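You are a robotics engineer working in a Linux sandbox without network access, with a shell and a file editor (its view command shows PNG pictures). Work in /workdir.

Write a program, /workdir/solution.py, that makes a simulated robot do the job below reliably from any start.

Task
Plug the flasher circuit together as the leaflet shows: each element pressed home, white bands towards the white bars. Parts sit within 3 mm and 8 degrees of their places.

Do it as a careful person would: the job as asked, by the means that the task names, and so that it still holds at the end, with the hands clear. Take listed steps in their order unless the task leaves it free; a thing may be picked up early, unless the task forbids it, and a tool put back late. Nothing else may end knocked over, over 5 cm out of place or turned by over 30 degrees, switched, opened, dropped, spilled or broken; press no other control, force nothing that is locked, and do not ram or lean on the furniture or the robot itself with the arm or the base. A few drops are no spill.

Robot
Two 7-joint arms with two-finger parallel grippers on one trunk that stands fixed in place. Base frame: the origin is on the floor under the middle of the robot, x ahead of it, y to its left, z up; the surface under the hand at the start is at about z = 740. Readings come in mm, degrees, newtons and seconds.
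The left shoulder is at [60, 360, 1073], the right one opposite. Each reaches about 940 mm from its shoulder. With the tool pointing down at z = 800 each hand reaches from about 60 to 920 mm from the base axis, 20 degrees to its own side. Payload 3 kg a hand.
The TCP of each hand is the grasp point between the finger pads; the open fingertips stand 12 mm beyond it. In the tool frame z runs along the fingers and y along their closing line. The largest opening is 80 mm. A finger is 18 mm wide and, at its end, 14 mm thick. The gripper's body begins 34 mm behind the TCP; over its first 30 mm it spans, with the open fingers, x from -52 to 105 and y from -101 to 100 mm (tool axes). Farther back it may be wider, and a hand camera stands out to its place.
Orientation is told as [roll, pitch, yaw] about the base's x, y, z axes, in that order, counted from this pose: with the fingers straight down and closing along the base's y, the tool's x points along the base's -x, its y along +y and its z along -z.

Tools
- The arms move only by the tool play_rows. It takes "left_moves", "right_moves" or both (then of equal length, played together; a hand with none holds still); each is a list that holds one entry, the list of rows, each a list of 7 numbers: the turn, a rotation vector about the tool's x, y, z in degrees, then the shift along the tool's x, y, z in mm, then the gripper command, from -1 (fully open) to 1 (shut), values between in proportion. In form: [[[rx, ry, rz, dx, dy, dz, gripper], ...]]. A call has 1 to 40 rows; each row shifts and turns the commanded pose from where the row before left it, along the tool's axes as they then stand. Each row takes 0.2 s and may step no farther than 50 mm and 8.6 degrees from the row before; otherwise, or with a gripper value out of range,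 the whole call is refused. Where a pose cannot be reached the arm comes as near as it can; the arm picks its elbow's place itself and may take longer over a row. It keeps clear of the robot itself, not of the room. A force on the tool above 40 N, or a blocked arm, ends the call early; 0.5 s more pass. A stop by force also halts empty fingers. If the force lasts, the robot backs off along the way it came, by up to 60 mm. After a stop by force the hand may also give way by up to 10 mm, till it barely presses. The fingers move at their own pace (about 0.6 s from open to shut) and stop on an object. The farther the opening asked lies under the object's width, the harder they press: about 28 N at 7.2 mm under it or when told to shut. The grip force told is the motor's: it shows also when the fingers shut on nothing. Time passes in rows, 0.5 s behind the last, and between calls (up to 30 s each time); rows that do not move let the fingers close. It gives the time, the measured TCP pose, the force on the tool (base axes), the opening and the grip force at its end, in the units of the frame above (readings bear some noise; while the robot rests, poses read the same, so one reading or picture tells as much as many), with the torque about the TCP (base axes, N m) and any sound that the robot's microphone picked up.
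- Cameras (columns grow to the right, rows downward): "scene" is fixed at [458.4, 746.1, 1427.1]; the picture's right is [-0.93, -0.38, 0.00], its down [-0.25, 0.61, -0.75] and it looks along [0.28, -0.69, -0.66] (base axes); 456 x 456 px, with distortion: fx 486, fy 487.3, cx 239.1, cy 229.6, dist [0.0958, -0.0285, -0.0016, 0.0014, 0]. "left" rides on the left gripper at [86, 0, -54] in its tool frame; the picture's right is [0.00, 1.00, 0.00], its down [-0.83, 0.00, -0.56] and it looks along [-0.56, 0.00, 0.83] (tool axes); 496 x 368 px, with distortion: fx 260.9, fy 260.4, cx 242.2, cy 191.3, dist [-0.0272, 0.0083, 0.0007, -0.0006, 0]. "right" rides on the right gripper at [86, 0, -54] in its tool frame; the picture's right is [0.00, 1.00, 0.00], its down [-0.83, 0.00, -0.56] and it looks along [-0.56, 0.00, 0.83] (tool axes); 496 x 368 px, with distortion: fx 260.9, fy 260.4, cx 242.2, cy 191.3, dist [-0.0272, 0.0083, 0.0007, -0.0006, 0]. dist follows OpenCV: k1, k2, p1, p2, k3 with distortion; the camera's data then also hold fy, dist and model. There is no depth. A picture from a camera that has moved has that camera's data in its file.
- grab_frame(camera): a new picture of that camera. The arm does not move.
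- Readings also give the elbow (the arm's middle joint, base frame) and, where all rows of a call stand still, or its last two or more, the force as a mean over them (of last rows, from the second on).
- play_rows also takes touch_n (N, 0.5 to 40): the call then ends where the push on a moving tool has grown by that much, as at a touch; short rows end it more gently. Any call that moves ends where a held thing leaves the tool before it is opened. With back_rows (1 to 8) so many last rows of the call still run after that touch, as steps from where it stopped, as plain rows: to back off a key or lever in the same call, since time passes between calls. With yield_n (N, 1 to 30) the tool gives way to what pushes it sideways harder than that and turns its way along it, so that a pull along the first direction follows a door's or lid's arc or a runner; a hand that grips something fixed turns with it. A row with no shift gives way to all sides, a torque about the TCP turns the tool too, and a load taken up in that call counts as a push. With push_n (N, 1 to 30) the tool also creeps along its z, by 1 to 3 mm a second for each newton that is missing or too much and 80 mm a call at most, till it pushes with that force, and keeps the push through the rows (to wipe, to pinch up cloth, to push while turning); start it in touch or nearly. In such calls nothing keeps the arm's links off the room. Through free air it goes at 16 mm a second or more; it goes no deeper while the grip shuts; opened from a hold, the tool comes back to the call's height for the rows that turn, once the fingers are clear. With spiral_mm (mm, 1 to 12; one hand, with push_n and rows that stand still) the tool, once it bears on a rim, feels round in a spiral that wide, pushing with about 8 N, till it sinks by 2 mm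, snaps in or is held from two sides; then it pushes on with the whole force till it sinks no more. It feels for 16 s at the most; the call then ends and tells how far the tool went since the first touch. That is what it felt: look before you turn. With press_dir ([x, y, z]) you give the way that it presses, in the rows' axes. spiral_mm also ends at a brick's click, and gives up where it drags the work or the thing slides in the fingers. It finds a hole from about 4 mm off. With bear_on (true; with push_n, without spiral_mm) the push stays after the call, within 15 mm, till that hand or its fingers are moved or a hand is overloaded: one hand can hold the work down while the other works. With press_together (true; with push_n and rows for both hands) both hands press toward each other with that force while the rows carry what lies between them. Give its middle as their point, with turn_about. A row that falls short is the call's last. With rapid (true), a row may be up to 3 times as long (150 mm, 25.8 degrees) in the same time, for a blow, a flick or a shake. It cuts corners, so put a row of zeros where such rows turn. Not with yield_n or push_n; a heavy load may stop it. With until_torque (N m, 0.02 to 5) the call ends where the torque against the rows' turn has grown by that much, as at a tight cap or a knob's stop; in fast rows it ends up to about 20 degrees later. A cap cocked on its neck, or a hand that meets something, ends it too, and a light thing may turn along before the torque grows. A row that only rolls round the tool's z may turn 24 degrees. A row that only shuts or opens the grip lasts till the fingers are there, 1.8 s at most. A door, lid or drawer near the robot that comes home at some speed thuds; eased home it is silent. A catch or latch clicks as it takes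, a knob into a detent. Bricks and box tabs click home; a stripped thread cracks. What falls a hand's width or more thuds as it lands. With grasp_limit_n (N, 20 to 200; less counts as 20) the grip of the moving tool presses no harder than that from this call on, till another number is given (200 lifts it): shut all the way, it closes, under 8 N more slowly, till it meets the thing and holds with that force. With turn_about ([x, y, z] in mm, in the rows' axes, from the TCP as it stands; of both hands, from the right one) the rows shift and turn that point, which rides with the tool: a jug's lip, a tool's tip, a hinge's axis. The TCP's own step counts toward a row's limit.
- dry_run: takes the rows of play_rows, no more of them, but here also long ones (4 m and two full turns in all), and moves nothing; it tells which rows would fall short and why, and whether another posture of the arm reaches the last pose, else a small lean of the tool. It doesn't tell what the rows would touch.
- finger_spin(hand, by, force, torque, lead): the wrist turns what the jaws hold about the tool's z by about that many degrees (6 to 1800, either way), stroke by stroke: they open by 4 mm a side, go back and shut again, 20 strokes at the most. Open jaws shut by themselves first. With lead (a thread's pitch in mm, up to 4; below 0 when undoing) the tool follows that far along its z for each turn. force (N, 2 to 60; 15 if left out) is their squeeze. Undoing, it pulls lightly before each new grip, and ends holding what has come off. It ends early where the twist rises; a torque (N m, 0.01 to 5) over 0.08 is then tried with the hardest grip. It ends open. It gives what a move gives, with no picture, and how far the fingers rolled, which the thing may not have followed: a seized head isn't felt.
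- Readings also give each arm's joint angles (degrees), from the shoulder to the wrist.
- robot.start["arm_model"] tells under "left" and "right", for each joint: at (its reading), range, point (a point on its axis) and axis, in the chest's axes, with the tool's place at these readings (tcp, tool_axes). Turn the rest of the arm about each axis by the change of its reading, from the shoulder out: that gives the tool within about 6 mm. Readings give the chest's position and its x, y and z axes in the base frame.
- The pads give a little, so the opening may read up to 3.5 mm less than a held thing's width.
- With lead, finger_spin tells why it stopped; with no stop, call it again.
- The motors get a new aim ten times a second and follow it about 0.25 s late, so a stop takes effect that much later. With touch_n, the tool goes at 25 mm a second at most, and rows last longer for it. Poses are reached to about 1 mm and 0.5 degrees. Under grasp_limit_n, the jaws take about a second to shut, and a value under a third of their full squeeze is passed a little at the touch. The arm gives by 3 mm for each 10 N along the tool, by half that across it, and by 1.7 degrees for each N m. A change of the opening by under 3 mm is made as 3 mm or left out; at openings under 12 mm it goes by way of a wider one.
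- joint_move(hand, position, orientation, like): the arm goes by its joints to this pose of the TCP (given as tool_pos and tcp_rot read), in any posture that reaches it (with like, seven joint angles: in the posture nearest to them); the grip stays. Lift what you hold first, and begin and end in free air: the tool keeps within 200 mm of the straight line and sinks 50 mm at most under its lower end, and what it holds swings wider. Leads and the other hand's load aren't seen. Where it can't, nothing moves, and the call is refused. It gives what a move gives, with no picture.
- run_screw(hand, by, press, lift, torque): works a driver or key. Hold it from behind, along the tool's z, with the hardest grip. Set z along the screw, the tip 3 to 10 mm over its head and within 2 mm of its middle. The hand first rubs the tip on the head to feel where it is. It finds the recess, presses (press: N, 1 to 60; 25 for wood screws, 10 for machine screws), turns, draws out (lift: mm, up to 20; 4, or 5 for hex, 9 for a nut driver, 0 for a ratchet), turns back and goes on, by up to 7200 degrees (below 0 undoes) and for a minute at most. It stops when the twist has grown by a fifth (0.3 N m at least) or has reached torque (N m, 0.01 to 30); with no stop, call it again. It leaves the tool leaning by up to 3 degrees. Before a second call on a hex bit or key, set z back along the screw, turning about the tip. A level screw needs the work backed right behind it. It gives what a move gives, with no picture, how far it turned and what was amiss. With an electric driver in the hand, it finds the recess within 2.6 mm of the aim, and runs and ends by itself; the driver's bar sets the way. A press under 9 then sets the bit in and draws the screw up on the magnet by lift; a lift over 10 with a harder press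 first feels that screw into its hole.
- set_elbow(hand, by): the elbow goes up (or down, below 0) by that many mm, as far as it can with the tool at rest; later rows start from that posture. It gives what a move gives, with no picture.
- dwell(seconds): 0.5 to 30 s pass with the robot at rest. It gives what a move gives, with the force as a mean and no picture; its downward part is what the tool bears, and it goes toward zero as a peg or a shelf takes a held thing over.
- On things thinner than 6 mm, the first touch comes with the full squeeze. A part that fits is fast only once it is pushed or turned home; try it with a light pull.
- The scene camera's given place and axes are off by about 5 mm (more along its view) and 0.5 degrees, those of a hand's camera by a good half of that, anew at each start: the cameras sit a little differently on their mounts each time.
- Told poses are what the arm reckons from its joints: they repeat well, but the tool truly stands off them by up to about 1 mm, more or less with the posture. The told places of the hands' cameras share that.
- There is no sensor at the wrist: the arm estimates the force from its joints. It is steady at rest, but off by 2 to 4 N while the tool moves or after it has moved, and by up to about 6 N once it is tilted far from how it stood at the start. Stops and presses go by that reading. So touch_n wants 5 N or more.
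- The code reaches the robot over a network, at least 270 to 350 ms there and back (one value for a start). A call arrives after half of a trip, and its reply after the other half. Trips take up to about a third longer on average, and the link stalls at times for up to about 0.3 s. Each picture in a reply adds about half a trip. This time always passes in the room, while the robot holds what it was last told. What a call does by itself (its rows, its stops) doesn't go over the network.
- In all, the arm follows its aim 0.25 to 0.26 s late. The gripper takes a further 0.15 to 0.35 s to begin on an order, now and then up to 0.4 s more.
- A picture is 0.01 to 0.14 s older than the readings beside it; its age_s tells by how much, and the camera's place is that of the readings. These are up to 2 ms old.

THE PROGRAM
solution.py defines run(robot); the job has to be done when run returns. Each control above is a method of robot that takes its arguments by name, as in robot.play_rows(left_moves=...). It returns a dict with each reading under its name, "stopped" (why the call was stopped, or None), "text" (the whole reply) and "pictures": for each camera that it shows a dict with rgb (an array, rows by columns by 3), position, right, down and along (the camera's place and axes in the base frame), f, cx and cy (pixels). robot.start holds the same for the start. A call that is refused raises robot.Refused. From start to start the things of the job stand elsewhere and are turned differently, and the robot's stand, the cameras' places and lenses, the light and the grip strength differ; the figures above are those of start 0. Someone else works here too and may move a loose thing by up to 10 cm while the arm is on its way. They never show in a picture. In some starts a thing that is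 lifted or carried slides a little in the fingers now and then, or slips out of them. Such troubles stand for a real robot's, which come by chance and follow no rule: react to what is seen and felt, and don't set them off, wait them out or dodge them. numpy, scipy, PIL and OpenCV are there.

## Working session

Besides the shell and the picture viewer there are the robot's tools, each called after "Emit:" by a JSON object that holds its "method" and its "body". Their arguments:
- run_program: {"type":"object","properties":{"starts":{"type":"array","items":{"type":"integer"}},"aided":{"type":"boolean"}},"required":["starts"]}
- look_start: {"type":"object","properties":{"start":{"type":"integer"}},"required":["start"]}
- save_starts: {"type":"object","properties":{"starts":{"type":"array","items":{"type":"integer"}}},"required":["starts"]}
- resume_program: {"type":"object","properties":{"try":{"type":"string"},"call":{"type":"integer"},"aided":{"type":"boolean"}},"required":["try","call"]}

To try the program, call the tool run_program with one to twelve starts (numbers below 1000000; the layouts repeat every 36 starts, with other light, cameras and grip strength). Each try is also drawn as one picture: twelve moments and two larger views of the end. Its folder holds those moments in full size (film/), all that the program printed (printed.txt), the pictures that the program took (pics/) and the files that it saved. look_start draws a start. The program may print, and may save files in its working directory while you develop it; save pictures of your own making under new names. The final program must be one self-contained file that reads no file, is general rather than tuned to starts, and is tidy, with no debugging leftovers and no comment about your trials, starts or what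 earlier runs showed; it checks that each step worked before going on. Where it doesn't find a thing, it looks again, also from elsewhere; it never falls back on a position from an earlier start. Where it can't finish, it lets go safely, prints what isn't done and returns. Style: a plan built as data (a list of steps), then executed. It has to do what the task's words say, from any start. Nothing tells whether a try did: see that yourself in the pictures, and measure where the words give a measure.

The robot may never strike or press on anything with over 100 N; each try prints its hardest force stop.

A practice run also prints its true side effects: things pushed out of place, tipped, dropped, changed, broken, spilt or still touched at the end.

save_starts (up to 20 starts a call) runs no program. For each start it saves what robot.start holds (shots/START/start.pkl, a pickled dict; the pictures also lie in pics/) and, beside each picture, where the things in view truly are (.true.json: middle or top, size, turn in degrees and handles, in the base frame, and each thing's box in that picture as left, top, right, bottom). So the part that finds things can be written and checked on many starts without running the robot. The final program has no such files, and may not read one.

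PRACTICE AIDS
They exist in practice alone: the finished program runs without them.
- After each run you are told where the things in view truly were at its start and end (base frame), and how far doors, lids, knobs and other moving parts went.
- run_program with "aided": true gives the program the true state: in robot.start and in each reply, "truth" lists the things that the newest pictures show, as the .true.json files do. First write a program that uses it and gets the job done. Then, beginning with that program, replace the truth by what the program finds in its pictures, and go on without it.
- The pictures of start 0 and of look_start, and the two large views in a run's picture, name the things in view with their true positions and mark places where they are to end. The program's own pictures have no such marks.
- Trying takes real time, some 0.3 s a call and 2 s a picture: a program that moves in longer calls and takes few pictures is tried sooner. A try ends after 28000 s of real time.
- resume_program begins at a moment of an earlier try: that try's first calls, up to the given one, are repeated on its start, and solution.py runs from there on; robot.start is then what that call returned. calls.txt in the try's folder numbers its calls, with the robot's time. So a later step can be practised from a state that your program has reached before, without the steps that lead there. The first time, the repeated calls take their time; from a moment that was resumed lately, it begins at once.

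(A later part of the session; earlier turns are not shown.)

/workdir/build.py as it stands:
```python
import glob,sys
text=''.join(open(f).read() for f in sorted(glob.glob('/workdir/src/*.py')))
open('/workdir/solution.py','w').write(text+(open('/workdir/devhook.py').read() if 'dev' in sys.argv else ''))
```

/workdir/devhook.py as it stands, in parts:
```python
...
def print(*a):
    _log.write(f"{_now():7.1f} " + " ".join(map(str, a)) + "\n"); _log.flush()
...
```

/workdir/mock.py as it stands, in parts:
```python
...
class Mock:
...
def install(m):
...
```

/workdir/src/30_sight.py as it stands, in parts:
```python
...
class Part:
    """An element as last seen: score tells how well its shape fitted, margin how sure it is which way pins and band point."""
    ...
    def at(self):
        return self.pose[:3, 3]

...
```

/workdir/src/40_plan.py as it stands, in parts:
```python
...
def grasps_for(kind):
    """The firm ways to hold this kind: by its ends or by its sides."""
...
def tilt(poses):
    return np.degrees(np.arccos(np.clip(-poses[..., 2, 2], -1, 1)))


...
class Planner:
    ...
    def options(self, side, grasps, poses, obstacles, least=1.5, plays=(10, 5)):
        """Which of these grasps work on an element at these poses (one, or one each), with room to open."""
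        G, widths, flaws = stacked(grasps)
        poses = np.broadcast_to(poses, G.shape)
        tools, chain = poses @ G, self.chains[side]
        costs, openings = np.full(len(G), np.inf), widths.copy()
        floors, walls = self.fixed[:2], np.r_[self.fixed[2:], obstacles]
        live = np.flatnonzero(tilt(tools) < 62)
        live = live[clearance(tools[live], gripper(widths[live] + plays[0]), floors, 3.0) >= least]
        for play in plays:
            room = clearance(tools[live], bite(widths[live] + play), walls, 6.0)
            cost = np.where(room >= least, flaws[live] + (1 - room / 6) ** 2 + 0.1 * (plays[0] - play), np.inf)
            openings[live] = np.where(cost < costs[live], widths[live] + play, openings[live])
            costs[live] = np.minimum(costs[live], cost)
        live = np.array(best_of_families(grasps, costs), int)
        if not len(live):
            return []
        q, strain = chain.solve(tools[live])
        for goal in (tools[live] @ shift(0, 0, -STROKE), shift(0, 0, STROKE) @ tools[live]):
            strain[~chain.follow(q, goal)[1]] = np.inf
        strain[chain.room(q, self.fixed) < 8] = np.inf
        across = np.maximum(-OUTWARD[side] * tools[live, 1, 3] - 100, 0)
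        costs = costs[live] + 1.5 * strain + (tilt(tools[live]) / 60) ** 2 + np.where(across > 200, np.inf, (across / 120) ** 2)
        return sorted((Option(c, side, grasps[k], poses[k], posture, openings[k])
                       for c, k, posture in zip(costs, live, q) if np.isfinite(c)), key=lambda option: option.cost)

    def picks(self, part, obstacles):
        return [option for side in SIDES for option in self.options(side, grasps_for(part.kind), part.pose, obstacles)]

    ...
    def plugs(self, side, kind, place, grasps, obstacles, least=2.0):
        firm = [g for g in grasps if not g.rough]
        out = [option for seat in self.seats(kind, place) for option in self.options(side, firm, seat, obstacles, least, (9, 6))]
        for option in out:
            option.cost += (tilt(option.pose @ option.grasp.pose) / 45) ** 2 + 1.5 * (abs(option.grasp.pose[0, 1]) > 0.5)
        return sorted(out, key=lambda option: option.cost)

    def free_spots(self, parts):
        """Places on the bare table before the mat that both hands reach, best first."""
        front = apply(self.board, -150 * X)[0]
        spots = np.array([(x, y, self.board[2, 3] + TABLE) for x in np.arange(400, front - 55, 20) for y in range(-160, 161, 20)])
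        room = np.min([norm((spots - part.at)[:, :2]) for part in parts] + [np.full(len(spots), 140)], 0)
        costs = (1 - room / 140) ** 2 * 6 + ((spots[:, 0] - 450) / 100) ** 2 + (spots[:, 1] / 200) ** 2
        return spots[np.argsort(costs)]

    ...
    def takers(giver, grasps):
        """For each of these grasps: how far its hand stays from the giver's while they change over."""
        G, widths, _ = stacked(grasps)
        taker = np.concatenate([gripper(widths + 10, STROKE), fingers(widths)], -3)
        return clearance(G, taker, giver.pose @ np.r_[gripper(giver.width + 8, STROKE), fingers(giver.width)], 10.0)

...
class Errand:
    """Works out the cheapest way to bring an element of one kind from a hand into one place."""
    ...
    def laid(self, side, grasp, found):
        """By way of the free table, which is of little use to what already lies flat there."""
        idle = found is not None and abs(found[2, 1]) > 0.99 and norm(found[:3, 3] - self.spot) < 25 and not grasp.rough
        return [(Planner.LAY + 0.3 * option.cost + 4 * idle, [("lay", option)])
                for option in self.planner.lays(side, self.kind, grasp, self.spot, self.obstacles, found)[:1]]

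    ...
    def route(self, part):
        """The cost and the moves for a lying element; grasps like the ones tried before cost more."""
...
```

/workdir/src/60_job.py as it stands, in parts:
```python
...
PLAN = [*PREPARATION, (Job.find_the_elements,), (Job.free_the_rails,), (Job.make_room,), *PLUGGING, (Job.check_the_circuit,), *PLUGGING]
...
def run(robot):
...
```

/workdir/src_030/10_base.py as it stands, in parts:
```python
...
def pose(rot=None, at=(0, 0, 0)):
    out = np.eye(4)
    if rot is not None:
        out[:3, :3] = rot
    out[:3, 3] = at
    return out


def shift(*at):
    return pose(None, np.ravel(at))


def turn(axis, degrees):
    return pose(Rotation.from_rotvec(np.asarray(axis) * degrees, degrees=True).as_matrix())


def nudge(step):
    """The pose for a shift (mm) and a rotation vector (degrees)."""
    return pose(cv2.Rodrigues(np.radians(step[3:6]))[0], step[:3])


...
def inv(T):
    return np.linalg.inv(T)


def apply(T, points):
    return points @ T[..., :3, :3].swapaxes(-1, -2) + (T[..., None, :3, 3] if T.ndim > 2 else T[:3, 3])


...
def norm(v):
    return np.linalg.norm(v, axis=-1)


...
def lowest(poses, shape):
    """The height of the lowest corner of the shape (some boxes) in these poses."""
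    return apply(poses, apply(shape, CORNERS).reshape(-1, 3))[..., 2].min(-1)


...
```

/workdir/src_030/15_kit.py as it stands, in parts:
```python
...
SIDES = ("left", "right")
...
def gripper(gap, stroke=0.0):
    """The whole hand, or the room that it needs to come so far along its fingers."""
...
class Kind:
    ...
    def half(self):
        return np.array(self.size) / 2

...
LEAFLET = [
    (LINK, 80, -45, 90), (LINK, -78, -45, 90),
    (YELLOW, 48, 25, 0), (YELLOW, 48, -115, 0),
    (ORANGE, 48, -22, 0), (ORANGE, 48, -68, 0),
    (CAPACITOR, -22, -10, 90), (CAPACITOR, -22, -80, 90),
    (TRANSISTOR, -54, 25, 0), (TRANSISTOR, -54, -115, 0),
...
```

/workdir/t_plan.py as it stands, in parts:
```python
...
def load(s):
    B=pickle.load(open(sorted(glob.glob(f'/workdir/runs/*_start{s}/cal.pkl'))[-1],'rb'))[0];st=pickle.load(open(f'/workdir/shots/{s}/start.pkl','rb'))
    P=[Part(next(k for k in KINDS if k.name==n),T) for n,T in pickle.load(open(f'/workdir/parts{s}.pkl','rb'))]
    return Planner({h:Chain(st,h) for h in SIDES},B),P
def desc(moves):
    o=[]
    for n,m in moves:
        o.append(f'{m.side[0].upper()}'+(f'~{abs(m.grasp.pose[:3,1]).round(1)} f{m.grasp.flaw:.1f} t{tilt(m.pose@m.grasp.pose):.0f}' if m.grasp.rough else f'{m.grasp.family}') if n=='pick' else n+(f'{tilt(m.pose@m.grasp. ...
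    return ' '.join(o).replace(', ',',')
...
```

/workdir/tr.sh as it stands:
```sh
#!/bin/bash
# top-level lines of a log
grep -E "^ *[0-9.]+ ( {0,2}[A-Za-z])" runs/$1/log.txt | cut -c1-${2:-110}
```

```bash
cd /workdir && export OMP_NUM_THREADS=1 && cat > t_link2.py <<'EOF'
from t_plan import *
pl,P=load(1)
kind,x,y,yaw=LEAFLET[0];place=shift(x,y,0)@turn(Z,yaw)
links=[p for p in P if p.kind is kind];rest=[p for p in P if p.kind is not kind]
for o in [None]+rest:
    if o is not None and norm(o.at-(pl.board@place)[:3,3])>220: continue
    E=Errand(pl,kind,place,[r for r in rest if r is not o])
    print(o and (o.kind.name,apply(inv(pl.board),o.at)),[[(q.grasp.family,round(float(q.cost),1)) for q in E.plugs[h][:4]] for h in SIDES])
E=Errand(pl,kind,place,rest)
print(E.spot, pl.free_spots(P)[:3])
for spot in [E.spot,*pl.free_spots(P+[Part(kind,shift(*E.spot))])[:1]]:
  for roll in (90,-90):
    for yw in (0,90,180,270):
        p=Part(kind,shift(*spot)@shift(0,0,kind.half[1])@turn(Z,yw)@turn(X,roll));c,m=E.route(p);print(spot,roll,yw,round(c,1),desc(m))
EOF
python t_link2.py
```

```text
None [[((0, 45, 1, 0), 5.0), ((0, 315, -1, 0), 5.0)], [((1, 30, 1, 0), 1.7), ((1, 330, -1, 0), 1.7), ((1, 30, -1, 0), 1.7), ((1, 330, 1, 0), 1.7)]]
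('transistor', array([144.52, 147.42, -15.37])) [[((0, 45, 1, 0), 5.0), ((0, 315, -1, 0), 5.0)], [((1, 30, 1, 0), 1.7), ((1, 330, -1, 0), 1.7), ((1, 30, -1, 0), 1.7), ((1, 330, 1, 0), 1.7)]]
('orange resistor', array([ -26.39, -231.06,  -15.13])) [[((0, 45, 1, 0), 5.0), ((0, 315, -1, 0), 5.0)], [((1, 30, 1, 0), 1.7), ((1, 330, -1, 0), 1.7), ((1, 30, -1, 0), 1.7), ((1, 330, 1, 0), 1.7)]]
('orange resistor', array([ 44.08, 163.2 , -15.24])) [[((0, 45, 1, 0), 5.0), ((0, 315, -1, 0), 5.0)], [((1, 30, 1, 0), 1.7), ((1, 330, -1, 0), 1.7), ((1, 30, -1, 0), 1.7), ((1, 330, 1, 0), 1.7)]]
('capacitor', array([133.93,  64.32, -15.32])) [[((0, 45, 1, 0), 5.0), ((0, 315, -1, 0), 5.0)], [((1, 30, 1, 0), 1.7), ((1, 330, -1, 0), 1.7), ((1, 30, -1, 0), 1.7), ((1, 330, 1, 0), 1.7)]]
('yellow resistor', array([  43.58, -199.71,   -0.5 ])) [[((0, 45, 1, 0), 5.0), ((0, 315, -1, 0), 5.0)], [((1, 30, 1, 0), 1.7), ((1, 330, -1, 0), 1.7), ((1, 30, -1, 0), 1.7), ((1, 330, 1, 0), 1.7)]]
('fuse', array([ -23.15, -170.7 ,  -15.33])) [[((0, 45, 1, 0), 5.0), ((0, 315, -1, 0), 5.0)], [((1, 30, 1, 0), 1.7), ((1, 330, -1, 0), 1.7), ((1, 30, -1, 0), 1.7), ((1, 330, 1, 0), 1.7)]]
[440.    0.  740.1] [[440.    0.  740.1]
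 [440.  -20.  740.1]
 [440.   20.  740.1]]
[440.    0.  740.1] 90 0 5.8 L(0,240,1,0) pass plug30
[440.    0.  740.1] 90 90 5.9 L(0,240,1,0) pass plug30
[440.    0.  740.1] 90 180 6.3 L(0,240,1,0) pass plug30
[440.    0.  740.1] 90 270 6.1 L(0,240,1,0) pass plug30
[440.    0.  740.1] -90 0 6.3 L(0,120,-1,0) pass plug30
[440.    0.  740.1] -90 90 6.1 L(0,120,-1,0) pass plug30
[440.    0.  740.1] -90 180 5.8 L(0,120,-1,0) pass plug30
[440.    0.  740.1] -90 270 5.9 L(0,120,-1,0) pass plug30
[ 460.  -120.   740.1] 90 0 5.8 L(0,240,1,0) pass plug30
[ 460.  -120.   740.1] 90 90 5.9 L(0,240,1,0) pass plug30
[ 460.  -120.   740.1] 90 180 6.5 L(0,240,1,0) pass plug30
[ 460.  -120.   740.1] 90 270 5.8 L(0,240,1,0) pass plug30
[ 460.  -120.   740.1] -90 0 6.5 L(0,120,-1,0) pass plug30
[ 460.  -120.   740.1] -90 90 5.8 L(0,120,-1,0) pass plug30
[ 460.  -120.   740.1] -90 180 5.8 L(0,120,-1,0) pass plug30
[ 460.  -120.   740.1] -90 270 5.9 L(0,120,-1,0) pass plug30
```

```bash
cd /workdir && export OMP_NUM_THREADS=1 && cat > mockv.py <<'EOF'
import sys,mock
from mock import *
def wrap(n,f):
    g=getattr(S.Job,n)
    def h(job,*a): f(job,*a);return g(job,*a)
    setattr(S.Job,n,h)
rel=lambda job,p:apply(inv(job.board),p)
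wrap('pick',lambda j,p,o:print('      pick',rel(j,p.at),p.pose[2,:3].round(2),o.grasp.family,o.grasp.rough,round(o.cost,1)))
wrap('hand_over',lambda j,g:print('      pass',g.family))
wrap('lay',lambda j,o:print('      lay',rel(j,o.pose[:3,3]),o.pose[2,:3].round(2)))
wrap('plug',lambda j,o,s:print('      plug',s,round(o.cost,1)))
S.PLAN[:]=S.PLAN[:int(sys.argv[1])]
m=Mock(int(sys.argv[2]),100+int(sys.argv[2]),0,0);install(m);S.run(m)
EOF
python mockv.py 6 1 | cut -c1-150
```

```text
  link, right hand: pick, lay
      pick [-152.8  118.9  -18.5] [-0.2 -1.   0.2] (0, 90, 1, 0) False 1.3
      lay [-310.2   25.   -23.2] [ 0. -1.  0.]
  link, left hand: pick, lay
      pick [-310.4   25.1  -24. ] [ 0. -1.  0.] (0,) True 1.2
      lay [-310.2   25.   -23.2] [ 0. -1.  0.]
  link, left hand: pick, lay
      pick [-310.1   25.6  -24. ] [ 0. -1. -0.] (3,) True 1.3
      lay [-310.2   25.   -23.2] [ 0. -1.  0.]
  link, right hand: pick, lay
      pick [-309.9   25.   -24.2] [-0. -1. -0.] (2,) True 2.6
      lay [-310.2   25.   -23.2] [ 0. -1.  0.]
  link, right hand: pick, pass, pass, plug
      pick [-310.5   25.4  -23.9] [-0. -1.  0.] (0, 60, 1, 0) False 2.2
      pass (1, 180, -1, 0)
      pass (0, 345, 1, 0)
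      plug 0 2.4
Not done: link at (-78, -45), yellow resistor at (48, 25), yellow resistor at (48, -115), orange resistor at (48, -22), orange resistor at (48, -68), 
```

```bash
cd /workdir && export OMP_NUM_THREADS=1 && cat >> t_link2.py <<'EOF'
print('noisy')
rng=np.random.default_rng(0)
for k in range(8):
    p=Part(kind,shift(*E.spot)@shift(0,0,kind.half[1])@turn(Z,rng.uniform(0,360))@turn(X,-90)@nudge(rng.normal(size=6)*[.2,.2,.2,.4,.4,.4]));c,m=E.route(p)
    pk=pl.picks(p,E.obstacles)
    print(round(p.at[2],2),round(c,1),desc(m),sorted({o.grasp.family[:2] for o in pk}))
for g in grasps_for(kind):
    if g.family in((0,120,1,0),(0,105,1,0),(0,135,1,0)):
        T=shift(0,0,6)@turn(X,-90)@g.pose
        print(g.family,round(g.flaw,2),round(tilt(T)),lowest(T,gripper(g.width+10)).round(2),max(pl.takers(g,[o.grasp for o in E.plugs['right']])).round(1))
EOF
python t_link2.py | sed -n '/noisy/,$p' | cut -c1-220
```

```text
noisy
745.97 8.5 R~[1. 0. 0.] f1.2 t1 lay [(0, 75), (0, 90), (0, 105)]
746.35 6.0 L(0,120,-1,0) pass plug30 [(0, 60), (0, 75), (0, 90), (0, 105), (0, 120)]
746.21 6.1 L(0,120,-1,0) pass plug30 [(0, 60), (0, 75), (0, 90), (0, 105), (0, 120)]
746.03 8.7 R~[1. 0. 0.] f1.3 t1 lay [(0, 75), (0, 90), (0, 105)]
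746.3 6.3 L(0,120,-1,0) pass plug30 [(0, 60), (0, 75), (0, 90), (0, 105), (0, 120)]
746.13 8.7 R~[1. 0. 0.] f1.3 t0 lay [(0, 75), (0, 90), (0, 105)]
746.05 8.7 R~[1. 0. 0.] f1.3 t1 lay [(0, 75), (0, 90), (0, 105)]
746.34 5.9 L(0,120,-1,0) pass plug30 [(0, 60), (0, 75), (0, 90), (0, 105), (0, 120)]
(0, 105, 1, 0) 0.03 15 -7.92 -5.3
(0, 105, 1, 0) 0.05 15 -6.47 -3.9
(0, 105, 1, 0) 0.06 15 -5.02 -3.4
(0, 105, 1, 0) 0.08 15 -3.57 -3.4
(0, 105, 1, 0) 0.12 15 -2.12 -3.4
(0, 105, 1, 0) 0.23 15 -0.68 -3.4
(0, 105, 1, 0) 0.47 15 0.77 -3.4
(0, 105, 1, 0) 0.83 15 2.22 -3.4
(0, 105, 1, 0) 1.3 15 3.67 -3.4
(0, 120, 1, 0) 0.04 30 -8.89 -4.8
(0, 120, 1, 0) 0.05 30 -7.59 -3.5
(0, 120, 1, 0) 0.07 30 -6.29 -2.7
(0, 120, 1, 0) 0.09 30 -5.0 -2.7
(0, 120, 1, 0) 0.17 30 -3.7 -2.7
(0, 120, 1, 0) 0.27 30 -2.4 -2.7
(0, 120, 1, 0) 0.49 30 -1.1 -2.7
(0, 120, 1, 0) 0.83 30 0.2 -2.7
(0, 120, 1, 0) 1.32 30 1.5 -2.3
(0, 135, 1, 0) 0.04 45 -8.85 1.1
(0, 135, 1, 0) 0.07 45 -7.79 2.0
(0, 135, 1, 0) 0.07 45 -6.73 3.0
(0, 135, 1, 0) 0.14 45 -5.67 3.0
(0, 135, 1, 0) 0.19 45 -4.61 3.0
(0, 135, 1, 0) 0.37 45 -3.55 3.0
(0, 135, 1, 0) 0.55 45 -2.49 3.0
(0, 135, 1, 0) 0.92 45 -1.42 3.0
(0, 135, 1, 0) 1.32 45 -0.36 3.5
```

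```bash
cd /workdir && export OMP_NUM_THREADS=1 && python - <<'EOF'
p='/workdir/src/40_plan.py';s=open(p).read()
s=s.replace("norm(found[:3, 3] - self.spot) < 25 and not grasp.rough","norm(found[:3, 3] - self.spot) < 25")
s=s.replace("floors, 3.0) >= least]","floors, 3.0) >= 0.8 * least]")
open(p,'w').write(s)
EOF
python t_link2.py | sed -n '/noisy/,$p' | head -9| cut -c1-60; python build.py; python mockv.py 7 1 | cut -c1-150; python build.py dev
```

```text
noisy
745.97 11.6 R(0,90,1,0) lay [(0, 75), (0, 90), (0, 105)]
746.35 6.0 L(0,120,-1,0) pass plug30 [(0, 60), (0, 75), (0, 
746.21 6.1 L(0,120,-1,0) pass plug30 [(0, 60), (0, 75), (0, 
746.03 8.8 R(0,60,1,0) pass pass plug15 [(0, 60), (0, 75), (
746.3 6.3 L(0,120,-1,0) pass plug30 [(0, 60), (0, 75), (0, 9
746.13 8.9 R(0,60,1,0) pass pass plug15 [(0, 60), (0, 75), (
746.05 11.6 L(0,90,-1,0) lay [(0, 75), (0, 90), (0, 105)]
746.34 5.9 L(0,120,-1,0) pass plug30 [(0, 60), (0, 75), (0, 
  link, right hand: pick, lay
      pick [-152.8  118.9  -18.5] [-0.2 -1.   0.2] (0, 90, 1, 0) False 1.3
      lay [-310.2   25.   -23.2] [ 0. -1.  0.]
  link, left hand: pick, pass, plug
      pick [-310.4   25.1  -24. ] [ 0. -1.  0.] (0, 120, -1, 0) False 1.8
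      pass (1, 30, -1, 4.5)
      plug 0 1.7
  link, left hand: pick, lay
      pick [-18.  313.1 -18.4] [0. 1. 0.] (3,) True 2.9
      lay [-310.2   25.   -23.2] [0. 1. 0.]
  link, right hand: pick, pass, plug
      pick [-309.7   26.6  -23.8] [-0.  1.  0.] (0, 255, 1, 0) False 0.9
      pass (1, 0, -1, 0)
      plug 1 0.1
Not done: yellow resistor at (48, 25), yellow resistor at (48, -115), orange resistor at (48, -22), orange resistor at (48, -68), capacitor at (-22, -
```

Emit:
{"method": "run_program", "body": {"starts": [117,118,137,109,142,120]}}

```text
start 117: the program ran to its end; ended at 3613 s after 1339 calls; force stops 8, the hardest at 40 N; side effects: fl npn1 is still touched; picture: runs/032_start117/film.png
truly, at the start (base frame, mm): supply block middle [622.0, 191.0, 764.0], turned -3.0 degrees; fuse element middle [626.0, -275.0, 766.0], turned 90.0 degrees; key element middle [507.0, 119.0, 755.0], turned -144.0 degrees; diode element middle [594.0, -423.0, 749.0], turned 0.0 degrees; small resistor element middle [514.0, 22.0, 755.0], turned 162.0 degrees; small resistor element middle [680.0, -242.0, 755.0], turned 93.0 degrees; large resistor element middle [779.0, 80.0, 755.0], turned 135.0 degrees; large resistor element middle [638.0, -321.0, 755.0], turned -89.0 degrees; red lamp element middle [458.0, -385.0, 749.0], turned -59.0 degrees; green lamp element middle [626.0, 125.0, 768.0], turned -90.0 degrees; capacitor element middle [715.0, 200.0, 768.0], turned 89.0 degrees; capacitor element middle [753.0, -244.0, 755.0], turned 85.0 degrees; transistor element middle [787.0, -400.0, 755.0], turned -83.0 degrees; transistor element middle [792.0, -163.0, 755.0], turned 84.0 degrees; link plug middle [682.0, 236.0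, 752.0], turned -81.0 degrees; link plug middle [428.0, -214.0, 746.0], turned 137.0 degrees
truly, at the end (base frame, mm): supply block middle [447.0, -80.0, 754.0], turned -178.0 degrees; fuse element middle [637.0, -268.0, 766.0], turned 91.0 degrees; key element middle [361.0, 192.0, 749.0], turned 141.0 degrees; diode element middle [592.0, -417.0, 753.0], turned 60.0 degrees; small resistor element middle [711.0, -183.0, 775.0], turned 90.0 degrees; small resistor element middle [712.0, -43.0, 775.0], turned 90.0 degrees; large resistor element middle [711.0, -136.0, 775.0], turned -90.0 degrees; large resistor element middle [711.0, -90.0, 775.0], turned -90.0 degrees; red lamp element middle [458.0, -385.0, 749.0], turned -59.0 degrees; green lamp element middle [641.0, 131.0, 768.0], turned -90.0 degrees; capacitor element middle [525.0, 206.0, 755.0], turned 90.0 degrees; capacitor element middle [661.0, -144.0, 779.0], turned 92.0 degrees; transistor element middle [459.0, -2.0, 859.0], turned -6.0 degrees; transistor element middle [805.0, -152.0, 755.0], turned 78.0 degrees; link plug middle [585.0, -112.0, 773.0], turned -90.0 degrees; link plug middle [743.0, -113.0, 773.0], turned -91.0 degrees
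=

start 118: the program ran to its end; ended at 2102 s after 782 calls; force stops 0; side effects: none; picture: runs/032_start118/film.png
truly, at the start (base frame, mm): supply block middle [702.0, 213.0, 760.0], turned -65.0 degrees; fuse element middle [708.0, -225.0, 766.0], turned -179.0 degrees; key element middle [522.0, -56.0, 755.0], turned -79.0 degrees; diode element middle [652.0, -272.0, 755.0], turned 6.0 degrees; small resistor element middle [480.0, 271.0, 752.0], turned -180.0 degrees; small resistor element middle [789.0, -147.0, 755.0], turned -146.0 degrees; large resistor element middle [793.0, 169.0, 765.0], turned -133.0 degrees; large resistor element middle [738.0, -361.0, 755.0], turned -107.0 degrees; red lamp element middle [583.0, -190.0, 755.0], turned -139.0 degrees; green lamp element middle [698.0, 146.0, 755.0], turned -5.0 degrees; capacitor element middle [599.0, 214.0, 755.0], turned 12.0 degrees; capacitor element middle [768.0, -225.0, 767.0], turned 0.0 degrees; transistor element middle [832.0, -348.0, 753.0], turned 0.0 degrees; transistor element middle [788.0, 116.0, 755.0], turned -99.0 degrees; link plug middle [806.0, 301.0, 752.0], turned -64.0 degrees; link plug middle [472.0, -155.0, 746.0], turned 179.0 degrees
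truly, at the end (base frame, mm): supply block middle [633.0, 84.0, 774.0], turned -92.0 degrees; fuse element middle [695.0, 81.0, 775.0], turned 88.0 degrees; key element middle [723.0, 38.0, 776.0], turned 88.0 degrees; diode element middle [567.0, 44.0, 775.0], turned -92.0 degrees; small resistor element middle [686.0, -146.0, 775.0], turned -91.0 degrees; small resistor element middle [692.0, -6.0, 775.0], turned -92.0 degrees; large resistor element middle [690.0, -53.0, 775.0], turned -92.0 degrees; large resistor element middle [688.0, -99.0, 775.0], turned 87.0 degrees; red lamp element middle [646.0, -4.0, 778.0], turned -92.0 degrees; green lamp element middle [640.0, -144.0, 778.0], turned -92.0 degrees; capacitor element middle [618.0, -108.0, 777.0], turned -92.0 degrees; capacitor element middle [620.0, -38.0, 777.0], turned -92.0 degrees; transistor element middle [590.0, -2.0, 776.0], turned -92.0 degrees; transistor element middle [584.0, -142.0, 776.0], turned -93.0 degrees; link plug middle [721.0, -77.0, 773.0], turned -92.0 degrees; link plug middle [563.0, -71.0, 773.0], turned 88.0 degrees
=

start 137: the program ran to its end; ended at 3620 s after 1367 calls; force stops 13, the hardest at 40 N; side effects: fl high2 is still touched; picture: runs/032_start137/film.png
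truly, at the start (base frame, mm): supply block middle [887.0, 283.0, 759.0], turned -107.0 degrees; fuse element middle [676.0, -175.0, 766.0], turned 90.0 degrees; key element middle [551.0, 252.0, 755.0], turned 34.0 degrees; diode element middle [831.0, -295.0, 755.0], turned -100.0 degrees; small resistor element middle [464.0, 10.0, 749.0], turned -25.0 degrees; small resistor element middle [781.0, -175.0, 765.0], turned -1.0 degrees; large resistor element middle [835.0, 182.0, 755.0], turned 97.0 degrees; large resistor element middle [740.0, -305.0, 755.0], turned -95.0 degrees; red lamp element middle [487.0, -233.0, 749.0], turned 13.0 degrees; green lamp element middle [676.0, 225.0, 768.0], turned -90.0 degrees; capacitor element middle [674.0, 266.0, 755.0], turned -150.0 degrees; capacitor element middle [833.0, 73.0, 755.0], turned -89.0 degrees; transistor element middle [690.0, -318.0, 754.0], turned -90.0 degrees; transistor element middle [794.0, 255.0, 755.0], turned -100.0 degrees; link plug middle [853.0, 338.0, 752.0], turned -7.0 degrees; link plug middle [543.0, -21.0, 750.0], turned 23.0 degrees
truly, at the end (base frame, mm): supply block middle [887.0, 283.0, 759.0], turned -107.0 degrees; fuse element middle [445.0, -101.0, 749.0], turned -179.0 degrees; key element middle [534.0, 263.0, 749.0], turned 46.0 degrees; diode element middle [836.0, -304.0, 755.0], turned -100.0 degrees; small resistor element middle [756.0, 33.0, 775.0], turned -90.0 degrees; small resistor element middle [576.0, -189.0, 756.0], turned 180.0 degrees; large resistor element middle [850.0, 175.0, 755.0], turned 95.0 degrees; large resistor element middle [745.0, -49.0, 819.0], turned -92.0 degrees; red lamp element middle [487.0, -233.0, 749.0], turned 13.0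 degrees; green lamp element middle [694.0, 211.0, 768.0], turned -90.0 degrees; capacitor element middle [691.0, 251.0, 755.0], turned -148.0 degrees; capacitor element middle [842.0, 63.0, 755.0], turned -90.0 degrees; transistor element middle [701.0, -324.0, 755.0], turned -83.0 degrees; transistor element middle [810.0, 250.0, 755.0], turned -100.0 degrees; link plug middle [630.0, -37.0, 773.0], turned 90.0 degrees; link plug middle [788.0, -37.0, 773.0], turned 90.0 degrees
=

start 109: the program ran to its end; ended at 1396 s after 646 calls; force stops 0; side effects: none; picture: runs/032_start109/film.png
truly, at the start (base frame, mm): supply block middle [861.0, 215.0, 760.0], turned -41.0 degrees; fuse element middle [727.0, -192.0, 755.0], turned -107.0 degrees; key element middle [584.0, 149.0, 752.0], turned -170.0 degrees; diode element middle [799.0, -374.0, 752.0], turned -155.0 degrees; small resistor element middle [587.0, 11.0, 753.0], turned -158.0 degrees; small resistor element middle [794.0, -225.0, 765.0], turned -90.0 degrees; large resistor element middle [792.0, 142.0, 755.0], turned 121.0 degrees; large resistor element middle [727.0, -260.0, 755.0], turned -54.0 degrees; red lamp element middle [617.0, -181.0, 755.0], turned 91.0 degrees; green lamp element middle [726.0, 175.0, 768.0], turned -90.0 degrees; capacitor element middle [729.0, 222.0, 755.0], turned 94.0 degrees; capacitor element middle [882.0, 39.0, 755.0], turned 85.0 degrees; transistor element middle [826.0, -311.0, 767.0], turned 177.0 degrees; transistor element middle [893.0, 119.0, 755.0], turned -144.0 degrees; link plug middle [727.0, 285.0, 752.0], turned 120.0 degrees; link plug middle [593.0, 99.0, 750.0], turned 40.0 degrees
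truly, at the end (base frame, mm): supply block middle [736.0, 86.0, 774.0], turned -90.0 degrees; fuse element middle [798.0, 86.0, 775.0], turned 90.0 degrees; key element middle [828.0, 44.0, 776.0], turned 90.0 degrees; diode element middle [672.0, 44.0, 775.0], turned -90.0 degrees; small resistor element middle [797.0, -141.0, 775.0], turned -90.0 degrees; small resistor element middle [798.0, -1.0, 775.0], turned -90.0 degrees; large resistor element middle [798.0, -48.0, 775.0], turned 90.0 degrees; large resistor element middle [797.0, -94.0, 775.0], turned 90.0 degrees; red lamp element middle [752.0, -1.0, 778.0], turned -90.0 degrees; green lamp element middle [751.0, -141.0, 778.0], turned -90.0 degrees; capacitor element middle [728.0, -36.0, 777.0], turned -90.0 degrees; capacitor element middle [727.0, -106.0, 777.0], turned 89.0 degrees; transistor element middle [696.0, -1.0, 776.0], turned -89.0 degrees; transistor element middle [695.0, -141.0, 776.0], turned -90.0 degrees; link plug middle [672.0, -71.0, 773.0], turned 89.0 degrees; link plug middle [830.0, -71.0, 773.0], turned -90.0 degrees
=

start 142: the program ran to its end; ended at 1537 s after 719 calls; force stops 0; side effects: none; picture: runs/032_start142/film.png
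truly, at the start (base frame, mm): supply block middle [860.0, 365.0, 754.0], turned -125.0 degrees; fuse element middle [782.0, -152.0, 755.0], turned -11.0 degrees; key element middle [509.0, -13.0, 755.0], turned 163.0 degrees; diode element middle [746.0, -264.0, 755.0], turned -142.0 degrees; small resistor element middle [483.0, 374.0, 752.0], turned 180.0 degrees; small resistor element middle [694.0, -125.0, 765.0], turned -90.0 degrees; large resistor element middle [779.0, 135.0, 755.0], turned 131.0 degrees; large resistor element middle [628.0, -273.0, 754.0], turned -75.0 degrees; red lamp element middle [539.0, -161.0, 755.0], turned 55.0 degrees; green lamp element middle [626.0, 275.0, 768.0], turned -90.0 degrees; capacitor element middle [637.0, 381.0, 755.0], turned -115.0 degrees; capacitor element middle [782.0, -63.0, 755.0], turned -95.0 degrees; transistor element middle [809.0, -231.0, 755.0], turned 15.0 degrees; transistor element middle [669.0, 286.0, 767.0], turned 177.0 degrees; link plug middle [721.0, 320.0, 752.0], turned 43.0 degrees; link plug middle [496.0, -235.0, 748.0], turned -94.0 degrees
truly, at the end (base frame, mm): supply block middle [636.0, 187.0, 774.0], turned -90.0 degrees; fuse element middle [698.0, 187.0, 775.0], turned 90.0 degrees; key element middle [728.0, 145.0, 776.0], turned 90.0 degrees; diode element middle [572.0, 145.0, 775.0], turned -90.0 degrees; small resistor element middle [697.0, -40.0, 775.0], turned 90.0 degrees; small resistor element middle [698.0, 100.0, 775.0], turned -90.0 degrees; large resistor element middle [698.0, 53.0, 775.0], turned 90.0 degrees; large resistor element middle [697.0, 7.0, 775.0], turned -90.0 degrees; red lamp element middle [652.0, 100.0, 778.0], turned -90.0 degrees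; green lamp element middle [651.0, -40.0, 778.0], turned -90.0 degrees; capacitor element middle [627.0, -5.0, 777.0], turned -91.0 degrees; capacitor element middle [628.0, 65.0, 777.0], turned -90.0 degrees; transistor element middle [595.0, -40.0, 776.0], turned -90.0 degrees; transistor element middle [596.0, 100.0, 776.0], turned -90.0 degrees; link plug middle [572.0, 30.0, 773.0], turned -90.0 degrees; link plug middle [730.0, 30.0, 773.0], turned -90.0 degrees
=

start 120: the program ran to its end; ended at 1586 s after 723 calls; force stops 0; side effects: none; picture: runs/032_start120/film.png
truly, at the start (base frame, mm): supply block middle [830.0, 237.0, 760.0], turned 109.0 degrees; fuse element middle [676.0, -275.0, 766.0], turned 90.0 degrees; key element middle [420.0, 206.0, 749.0], turned -162.0 degrees; diode element middle [868.0, -375.0, 755.0], turned -81.0 degrees; small resistor element middle [453.0, -60.0, 749.0], turned 73.0 degrees; small resistor element middle [744.0, -275.0, 765.0], turned -90.0 degrees; large resistor element middle [744.0, 125.0, 765.0], turned -90.0 degrees; large resistor element middle [644.0, -313.0, 755.0], turned -119.0 degrees; red lamp element middle [597.0, -401.0, 755.0], turned -117.0 degrees; green lamp element middle [676.0, 125.0, 768.0], turned -90.0 degrees; capacitor element middle [816.0, 157.0, 755.0], turned -40.0 degrees; capacitor element middle [844.0, -106.0, 755.0], turned -172.0 degrees; transistor element middle [766.0, -317.0, 755.0], turned 94.0 degrees; transistor element middle [843.0, -52.0, 755.0], turned -160.0 degrees; link plug middle [707.0, 231.0, 752.0], turned 107.0 degrees; link plug middle [570.0, -131.0, 752.0], turned -175.0 degrees
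truly, at the end (base frame, mm): supply block middle [685.0, 37.0, 774.0], turned -90.0 degrees; fuse element middle [747.0, 37.0, 775.0], turned -90.0 degrees; key element middle [777.0, -5.0, 776.0], turned 90.0 degrees; diode element middle [621.0, -5.0, 775.0], turned -90.0 degrees; small resistor element middle [747.0, -190.0, 775.0], turned -90.0 degrees; small resistor element middle [747.0, -50.0, 775.0], turned -90.0 degrees; large resistor element middle [747.0, -97.0, 775.0], turned -90.0 degrees; large resistor element middle [747.0, -143.0, 775.0], turned -90.0 degrees; red lamp element middle [701.0, -50.0, 778.0], turned -90.0 degrees; green lamp element middle [701.0, -190.0, 778.0], turned -89.0 degrees; capacitor element middle [677.0, -85.0, 777.0], turned 90.0 degrees; capacitor element middle [677.0, -155.0, 777.0], turned 90.0 degrees; transistor element middle [645.0, -50.0, 776.0], turned -90.0 degrees; transistor element middle [645.0, -190.0, 776.0], turned -89.0 degrees; link plug middle [779.0, -120.0, 773.0], turned -90.0 degrees; link plug middle [621.0, -120.0, 773.0], turned 90.0 degrees
=
```

```bash
cd /workdir; for s in 117 137 118; do echo == $s; grep -n "slide it\|board \|shove at\|press 25 None\|play " runs/032_start$s/log.txt | awk '/shove at/{n++; if(n%6!=1) next} {print}' | cut -c1-150 | head -34; done
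```

```text
== 117
1:   88.2 board [650.3 -74.7 769.8] -0.01 {'left': array([-0.1, -0. ,  0.4]), 'right': array([ 0.1,  0. , -0.4])}
8:  135.8   capacitor: slide it off its rail
21:  254.8       press 25 None heard None | None | z 759.5 [-16.8  -4.5  24.3]
22:  263.7       shove at [ 82.3 275.5   6.2] [11.6  4.7 -5.8] [-17.   -4.5  25.5]
28:  316.9       shove at [ 65.1 276.    7.5] [21.9  3.3  4.2] [-16.6  -3.3  25.2]
34:  370.1       shove at [ 44.8 277.    7.4] [19.4  3.9  4.8] [-15.6  -2.2  23.7]
40:  423.3       shove at [ 24.8 276.4   7.6] [14.5  2.7  8.9] [-16.   -2.1  24.6]
46:  476.5       shove at [  2.1 275.9   7.7] [17.4  1.5  9.4] [-16.1  -1.1  23.8]
52:  529.7       shove at [-17.8 276.    6. ] [11.7  1.5  7.6] [-15.   -1.7  23. ]
58:  582.9       shove at [-34.9 276.1   7.1] [22.5 -5.6 -1.2] [-15.9  -1.5  25. ]
64:  636.1       shove at [-55.9 275.7   6.7] [15.8  2.   3.8] [-15.9  -2.   24.1]
70:  689.3       shove at [-78.2 275.9   7.1] [23.1  2.4  4.1] [-19.   -3.7  27.1]
76:  742.5       shove at [-101.8  276.4    7.5] [22.1 -7.2 -1.7] [-18.7  -3.4  25.4]
82:  795.7       shove at [-126.5  275.2    7.2] [19.2  4.1  8.3] [-18.5  -3.4  24.8]
83:  803.3       play left stopped: stopped in row 34 (left hand): the force on the tool passed its limit at 40 N (the readings are from after the sto
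85:  805.1       press 25 None heard None | None | z 759.5 [-17.8  -5.2  26.8]
86:  812.9       play left stopped: stopped in row 35 (left hand): the force on the tool passed its limit at 40 N (the readings are from after the sto
88:  814.8       press 25 None heard None | None | z 759.3 [-19.   -4.3  25.5]
89:  816.6       play left stopped: stopped in row 5 (left hand): the force on the tool passed its limit at 40 N (the readings are from after the stop
91:  818.5       press 25 None heard None | None | z 759.7 [-22.   -8.2  27.7]
92:  819.5       play left stopped: stopped in row 1 (left hand): the force on the tool passed its limit at 40 N (the readings are from after the stop
94:  820.5       press 25 None heard None | stopped in row 1 (left hand): the force on the tool passed its limit at 40 N (the readings are from after 
95:  829.0       play left stopped: stopped in row 39 (left hand): the force on the tool passed its limit at 40 N (the readings are from after the sto
97:  830.9       press 25 None heard None | None | z 759.6 [-19.4  -6.9  26.5]
98:  834.7       play left stopped: stopped in row 15 (left hand): the force on the tool passed its limit at 40 N (the readings are from after the sto
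99:  834.7       shove at [-151.9  273.4    9.5] [-1.7  2.3  2.4] [-1.1 -0.1  2.8]
100:  837.0       press 25 None heard None | None | z 759.6 [-20.1  -5.9  25.9]
102:  950.4 board [648.2 -70.5 769.8] 2.06 {'left': array([-0. , -0.1,  0.4]), 'right': array([ 0. ,  0.1, -0.3])}
219: 1530.6       play right stopped: stopped in row 1 (right hand): the force on the tool passed its limit at 40 N (the readings are from after the s
221: 1563.1       play right stopped: stopped in row 13 (right hand): the held thing left the tool; the commanded pose is now the measured one heard N
237: 1681.8       play right stopped: stopped in row 3 (right hand): the held thing left the tool; the commanded pose is now the measured one heard No
251: 1754.1       play left stopped: stopped in row 2 (left hand): the held thing left the tool; the commanded pose is now the measured one heard None
279: 1880.7       play right stopped: stopped in row 4 (right hand): the force on the tool changed by as much as was asked; the commanded pose now lie
283: 1937.3       play right stopped: stopped in row 3 (right hand): the force on the tool changed by as much as was asked; the commanded pose now lie
== 137
1:   84.0 board [699.6  25.6 769.4] 0.1 {'left': array([-0.3,  0.3, -0. ]), 'right': array([ 0.3, -0.3,  0.1])}
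8:  135.8   yellow resistor: slide it off its rail
21:  219.0       press 25 None heard None | None | z 759.3 [-22.4   8.5  25.1]
22:  227.9       shove at [  98.9 -201.3    7.3] [12.   1.2 -0.4] [-22.4   6.8  26.2]
28:  281.0       shove at [  82.2 -201.     7.5] [16.  -0.3  6.5] [-20.6   5.7  25. ]
34:  334.1       shove at [  64.8 -202.     8.1] [21.5  1.5  6.6] [-21.    5.3  26. ]
40:  387.2       shove at [  44.6 -200.6    5.9] [9.7 0.2 5.7] [-18.6   3.1  22.8]
46:  440.3       shove at [  28.5 -201.5    7.4] [18.9  0.8  6.6] [-19.5   3.7  24.5]
52:  493.4       shove at [   9.7 -201.9    8.4] [18.5  2.5 12.4] [-18.6   3.1  22.8]
58:  546.5       shove at [  -8.4 -201.1    6.6] [15.9 -0.7  5.9] [-18.3   2.6  23.1]
64:  599.6       shove at [ -25.6 -201.1    6.3] [14.2 -0.7  7.4] [-18.1   2.7  23.3]
70:  652.7       shove at [ -45.8 -201.1    8.1] [22.8  0.4  8.2] [-20.3   4.   24.9]
76:  705.8       shove at [ -66.5 -202.3    7.5] [ 29.8 -10.4  -1.6] [-20.5   4.6  25.6]
82:  758.9       shove at [ -86.  -201.5    7.5] [19.3 -0.5  9.3] [-20.1   3.8  23.9]
88:  812.1       shove at [-107.1 -201.1    7.1] [ 29.7 -10.   -3.1] [-22.9   5.8  28.5]
94:  865.4       shove at [-126.6 -199.4    8.1] [10.2 -0.3 10.2] [-19.7   3.8  25.2]
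95:  868.0       play right stopped: stopped in row 9 (right hand): the force on the tool passed its limit at 40 N (the readings are from after the st
97:  869.9       press 25 None heard None | None | z 759.3 [-26.4   6.5  26.7]
98:  876.8       play right stopped: stopped in row 31 (right hand): the force on the tool passed its limit at 40 N (the readings are from after the s
100:  878.6       press 25 None heard None | stopped in row 5 (right hand): the force on the tool passed its limit at 40 N (the readings are from afte
101:  883.1       play right stopped: stopped in row 19 (right hand): the force on the tool passed its limit at 40 N (the readings are from after the 
103:  885.0       press 25 None heard None | None | z 759.3 [-24.4   8.8  25.4]
104:  888.0       play right stopped: stopped in row 12 (right hand): the force on the tool passed its limit at 40 N (the readings are from after the 
106:  890.4       press 25 None heard None | None | z 759.8 [-26.5   6.4  26.5]
107:  893.9       play right stopped: stopped in row 14 (right hand): the force on the tool passed its limit at 40 N (the readings are from after the 
109:  896.2       press 25 None heard None | None | z 760.0 [-24.    7.2  24.8]
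110:  901.4       play right stopped: stopped in row 22 (right hand): the force on the tool passed its limit at 40 N (the readings are from after the 
111:  901.4       shove at [-144.2 -198.9   11.3] [-0.8  0.3  0.4] [-5.3  0.8  4.9]
112:  903.2       press 25 None heard None | None | z 759.8 [-25.9   7.1  24.5]
113:  906.7       play right stopped: stopped in row 13 (right hand): the force on the tool passed its limit at 40 N (the readings are from after the 
115:  908.5       press 25 None heard None | None | z 759.9 [-27.5   7.4  25.1]
116:  912.9       play right stopped: stopped in row 18 (right hand): the force on the tool passed its limit at 40 N (the readings are from after the 
118:  914.8       press 25 None heard None | None | z 760.1 [-28.4   8.7  25.5]
120: 1024.7 board [699.4  20.9 769.8] -1.98 {'left': array([-0.2,  0.3,  0.2]), 'right': array([ 0.2, -0.3,  0. ])}
== 118
1:   88.9 board [650.  -24.9 769.8] -0.02 {'left': array([-0.1,  0.1,  0.1]), 'right': array([ 0.1, -0.1, -0. ])}
6:  118.9   fuse: slide it off its rail
16:  167.0       press 25 None heard None | None | z 760.0 [-21.6   4.2  25.7]
17:  175.9       shove at [  77.5 -199.7    5.5] [ 1.  -1.3 -0.1] [-20.6   3.7  25.6]
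23:  229.1       shove at [  64.4 -200.4    5.9] [18.7 -2.2  2.7] [-18.9   3.1  25.9]
29:  282.1       shove at [  48.6 -200.5    6.5] [14.9  0.1  4.5] [-16.6   1.2  24.2]
35:  335.3       shove at [  29.3 -201.     6.7] [21.1 -2.2  3. ] [-15.9  -0.5  23.2]
41:  388.5       shove at [   8.7 -200.2    5.9] [17.1  0.4  4.7] [-16.9   0.7  24.5]
47:  441.7       shove at [ -10.6 -200.5    6.5] [20.8 -1.9  3.8] [-17.1   0.3  24.7]
53:  494.8       shove at [ -28.8 -200.7    5.1] [14.7 -0.7  2.7] [-18.8   2.3  27.2]
59:  548.0       shove at [ -49.3 -200.3    6.6] [21.1 -3.5  9.1] [-16.6   0.2  22.2]
65:  601.1       shove at [ -70.1 -200.4    6.5] [15.7 -2.2  9.1] [-16.9   1.4  23.4]
71:  654.3       shove at [ -93.1 -200.8    6.2] [23.  -4.6  3.8] [-20.1   2.3  24.9]
77:  707.4       shove at [-113.1 -199.9    6.1] [12.1 -1.5  6.9] [-18.8   1.8  23.8]
83:  760.6       shove at [-137.9 -200.1    2.8] [ 3.  -1.4  2.4] [-16.9   1.9  24. ]
84:  863.3 board [644.9 -28.9 769.6] -2.44 {'left': array([-0.3,  0.2,  0.1]), 'right': array([ 0.3, -0.2,  0. ])}
335: 1927.9       play left stopped: stopped in row 3 (left hand): the force on the tool changed by as much as was asked; the commanded pose now lies 
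```

```bash
cd /workdir && sed -n '80,103p' runs/032_start117/log.txt | cut -c1-200 | sed 's/the force on the tool passed its limit.*heard/F40 /'; ./tr.sh 032_start117 120 | head -60
```

```text
  777.9       shove at [-117.7  276.1    7.4] [22.3  2.8  5.8] [-21.1  -5.9  28.5]
  786.8       shove at [-121.7  276.2    7.6] [20.7  0.8  6.2] [-19.3  -3.4  24.8]
  795.7       shove at [-126.5  275.2    7.2] [19.2  4.1  8.3] [-18.5  -3.4  24.8]
  803.3       play left stopped: stopped in row 34 (left hand): F40  
  803.3       shove at [-136.1  273.4    6.9] [-2.   0.7  0.1] [-1.2 -2.4  5.5]
  805.1       press 25 None heard None | None | z 759.5 [-17.8  -5.2  26.8]
  812.9       play left stopped: stopped in row 35 (left hand): F40  
  812.9       shove at [-142.1  273.7    8.9] [-3.2  0.6  1.4] [0.7 0.8 1.2]
  814.8       press 25 None heard None | None | z 759.3 [-19.   -4.3  25.5]
  816.6       play left stopped: stopped in row 5 (left hand): F40  N
  816.6       shove at [-142.2  273.4    8.6] [-1.9  0.6  1.5] [-4.3 -1.1  7.5]
  818.5       press 25 None heard None | None | z 759.7 [-22.   -8.2  27.7]
  819.5       play left stopped: stopped in row 1 (left hand): F40  N
  819.5       shove at [-142.1  273.8    8.5] [-2.   0.6  1.1] [-2.6 -1.5  4.6]
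  820.5       press 25 None heard None | stopped in row 1 (left hand): the force on the tool passed its limit at 40 N (the readings are from after the stop); the commanded pose is now the measured one
  829.0       play left stopped: stopped in row 39 (left hand): F40  
  829.0       shove at [-150.9  273.8   10.1] [-2.4  1.2  0.5] [-3.7 -3.5  5.8]
  830.9       press 25 None heard None | None | z 759.6 [-19.4  -6.9  26.5]
  834.7       play left stopped: stopped in row 15 (left hand): F40  
  834.7       shove at [-151.9  273.4    9.5] [-1.7  2.3  2.4] [-1.1 -0.1  2.8]
  837.0       press 25 None heard None | None | z 759.6 [-20.1  -5.9  25.9]
  845.9       shove at [-160.6  273.2   10.2] [-1.6  2.4  0.3] [-19.3  -5.6  25.6]
  950.4 board [648.2 -70.5 769.8] 2.06 {'left': array([-0. , -0.1,  0.4]), 'right': array([ 0. ,  0.1, -0.3])}
  950.4     search 16 -> [('red l', [-200.0, -308.0, -21.0], 1.35, 0.4), ('green', [-28.0, 200.0, -1.0], 1.51, 0.66), ('diode', [-67.0, -354.0, -20.0], 1.18, 0.35), ('suppl', [-208.0, -1.0, -15.0], 1.
   88.2 board [650.3 -74.7 769.8] -0.01 {'left': array([-0.1, -0. ,  0.4]), 'right': array([ 0.1,  0. , -0.4])}
  135.8   capacitor: slide it off its rail
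  135.8   supply, left hand: pick, pass, lay
  950.4 board [648.2 -70.5 769.8] 2.06 {'left': array([-0. , -0.1,  0.4]), 'right': array([ 0. ,  0.1, -0.3])}
  992.0   link, left hand: pick, pass, plug
 1068.2   link, left hand: pick, lay
 1114.3   link, right hand: pick, pass, plug
 1224.9   yellow resistor, right hand: pick, pass, plug
 1282.3   yellow resistor, right hand: pick, lay
 1308.0   yellow resistor, left hand: pick, pass, plug
 1379.7   orange resistor, right hand: pick, pass, plug
 1434.4   orange resistor, left hand: pick, lay
 1462.4   orange resistor, left hand: pick, pass, plug
 1515.7   capacitor, right hand: pick, plug
 1563.1   the capacitor is not in the fingers
 1616.9   capacitor, right hand: pick, plug
 1681.8   the capacitor is not in the fingers
 1732.5   capacitor, left hand: pick, lay
 1757.0   the left arm was stopped on its way: stopped (left hand): the held thing left the tool; the commanded pose is 
 1816.8   capacitor, right hand: pick, lay
 1828.0   the capacitor does not lie as expected
 1862.0   capacitor, right hand: pick, lay
 1941.0   capacitor, right hand: pick, pass, plug
 1996.4   the sockets are not to be seen where they should be
 2139.3   capacitor, right hand: pick, pass, plug
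 2233.8   the pins of the capacitor do not find their sockets
 2258.4   capacitor, right hand: pick, pass, pass, plug
 2268.0   the capacitor does not lie as expected
 2284.8   capacitor, right hand: pick, pass, pass, plug
 2402.9   the pins of the capacitor do not find their sockets
 2426.6   capacitor, right hand: pick, pass, pass, plug
 2542.1   the pins of the capacitor do not find their sockets
 2565.8 Step place failed: the capacitor could not be plugged in
 2565.8   capacitor, right hand: pick, pass, plug
 2617.4   the sockets are not to be seen where they should be
 2712.9   capacitor, left hand: pick, pass, plug
 2815.8   the pins of the capacitor do not find their sockets
 2841.2   capacitor, left hand: pick, plug
 2911.7   the pins of the capacitor do not find their sockets
 2937.9   capacitor, left hand: pick, lay
 2979.1   capacitor, left hand: pick, lay
 3018.4   capacitor, left hand: pick, lay
 3059.6   capacitor, left hand: pick, lay
 3100.3   capacitor, right hand: pick, lay
 3143.3   capacitor, left hand: pick, pass, plug
 3233.1   the pins of the capacitor do not find their sockets
 3258.2   capacitor, left hand: pick, pass, plug
 3393.4   the capacitor is not in its seat
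 3407.9 Step place failed: the capacitor could not be plugged in
 3407.9   transistor, right hand: pick, lay
 3435.3   transistor, left hand: pick, pass, plug
 3482.6   the sockets are not to be seen where they should be
 3580.2   transistor, left hand: pick, pass, pass, plug
 3611.9 CAP
 3611.9 END wall 6076 cpu 193
```

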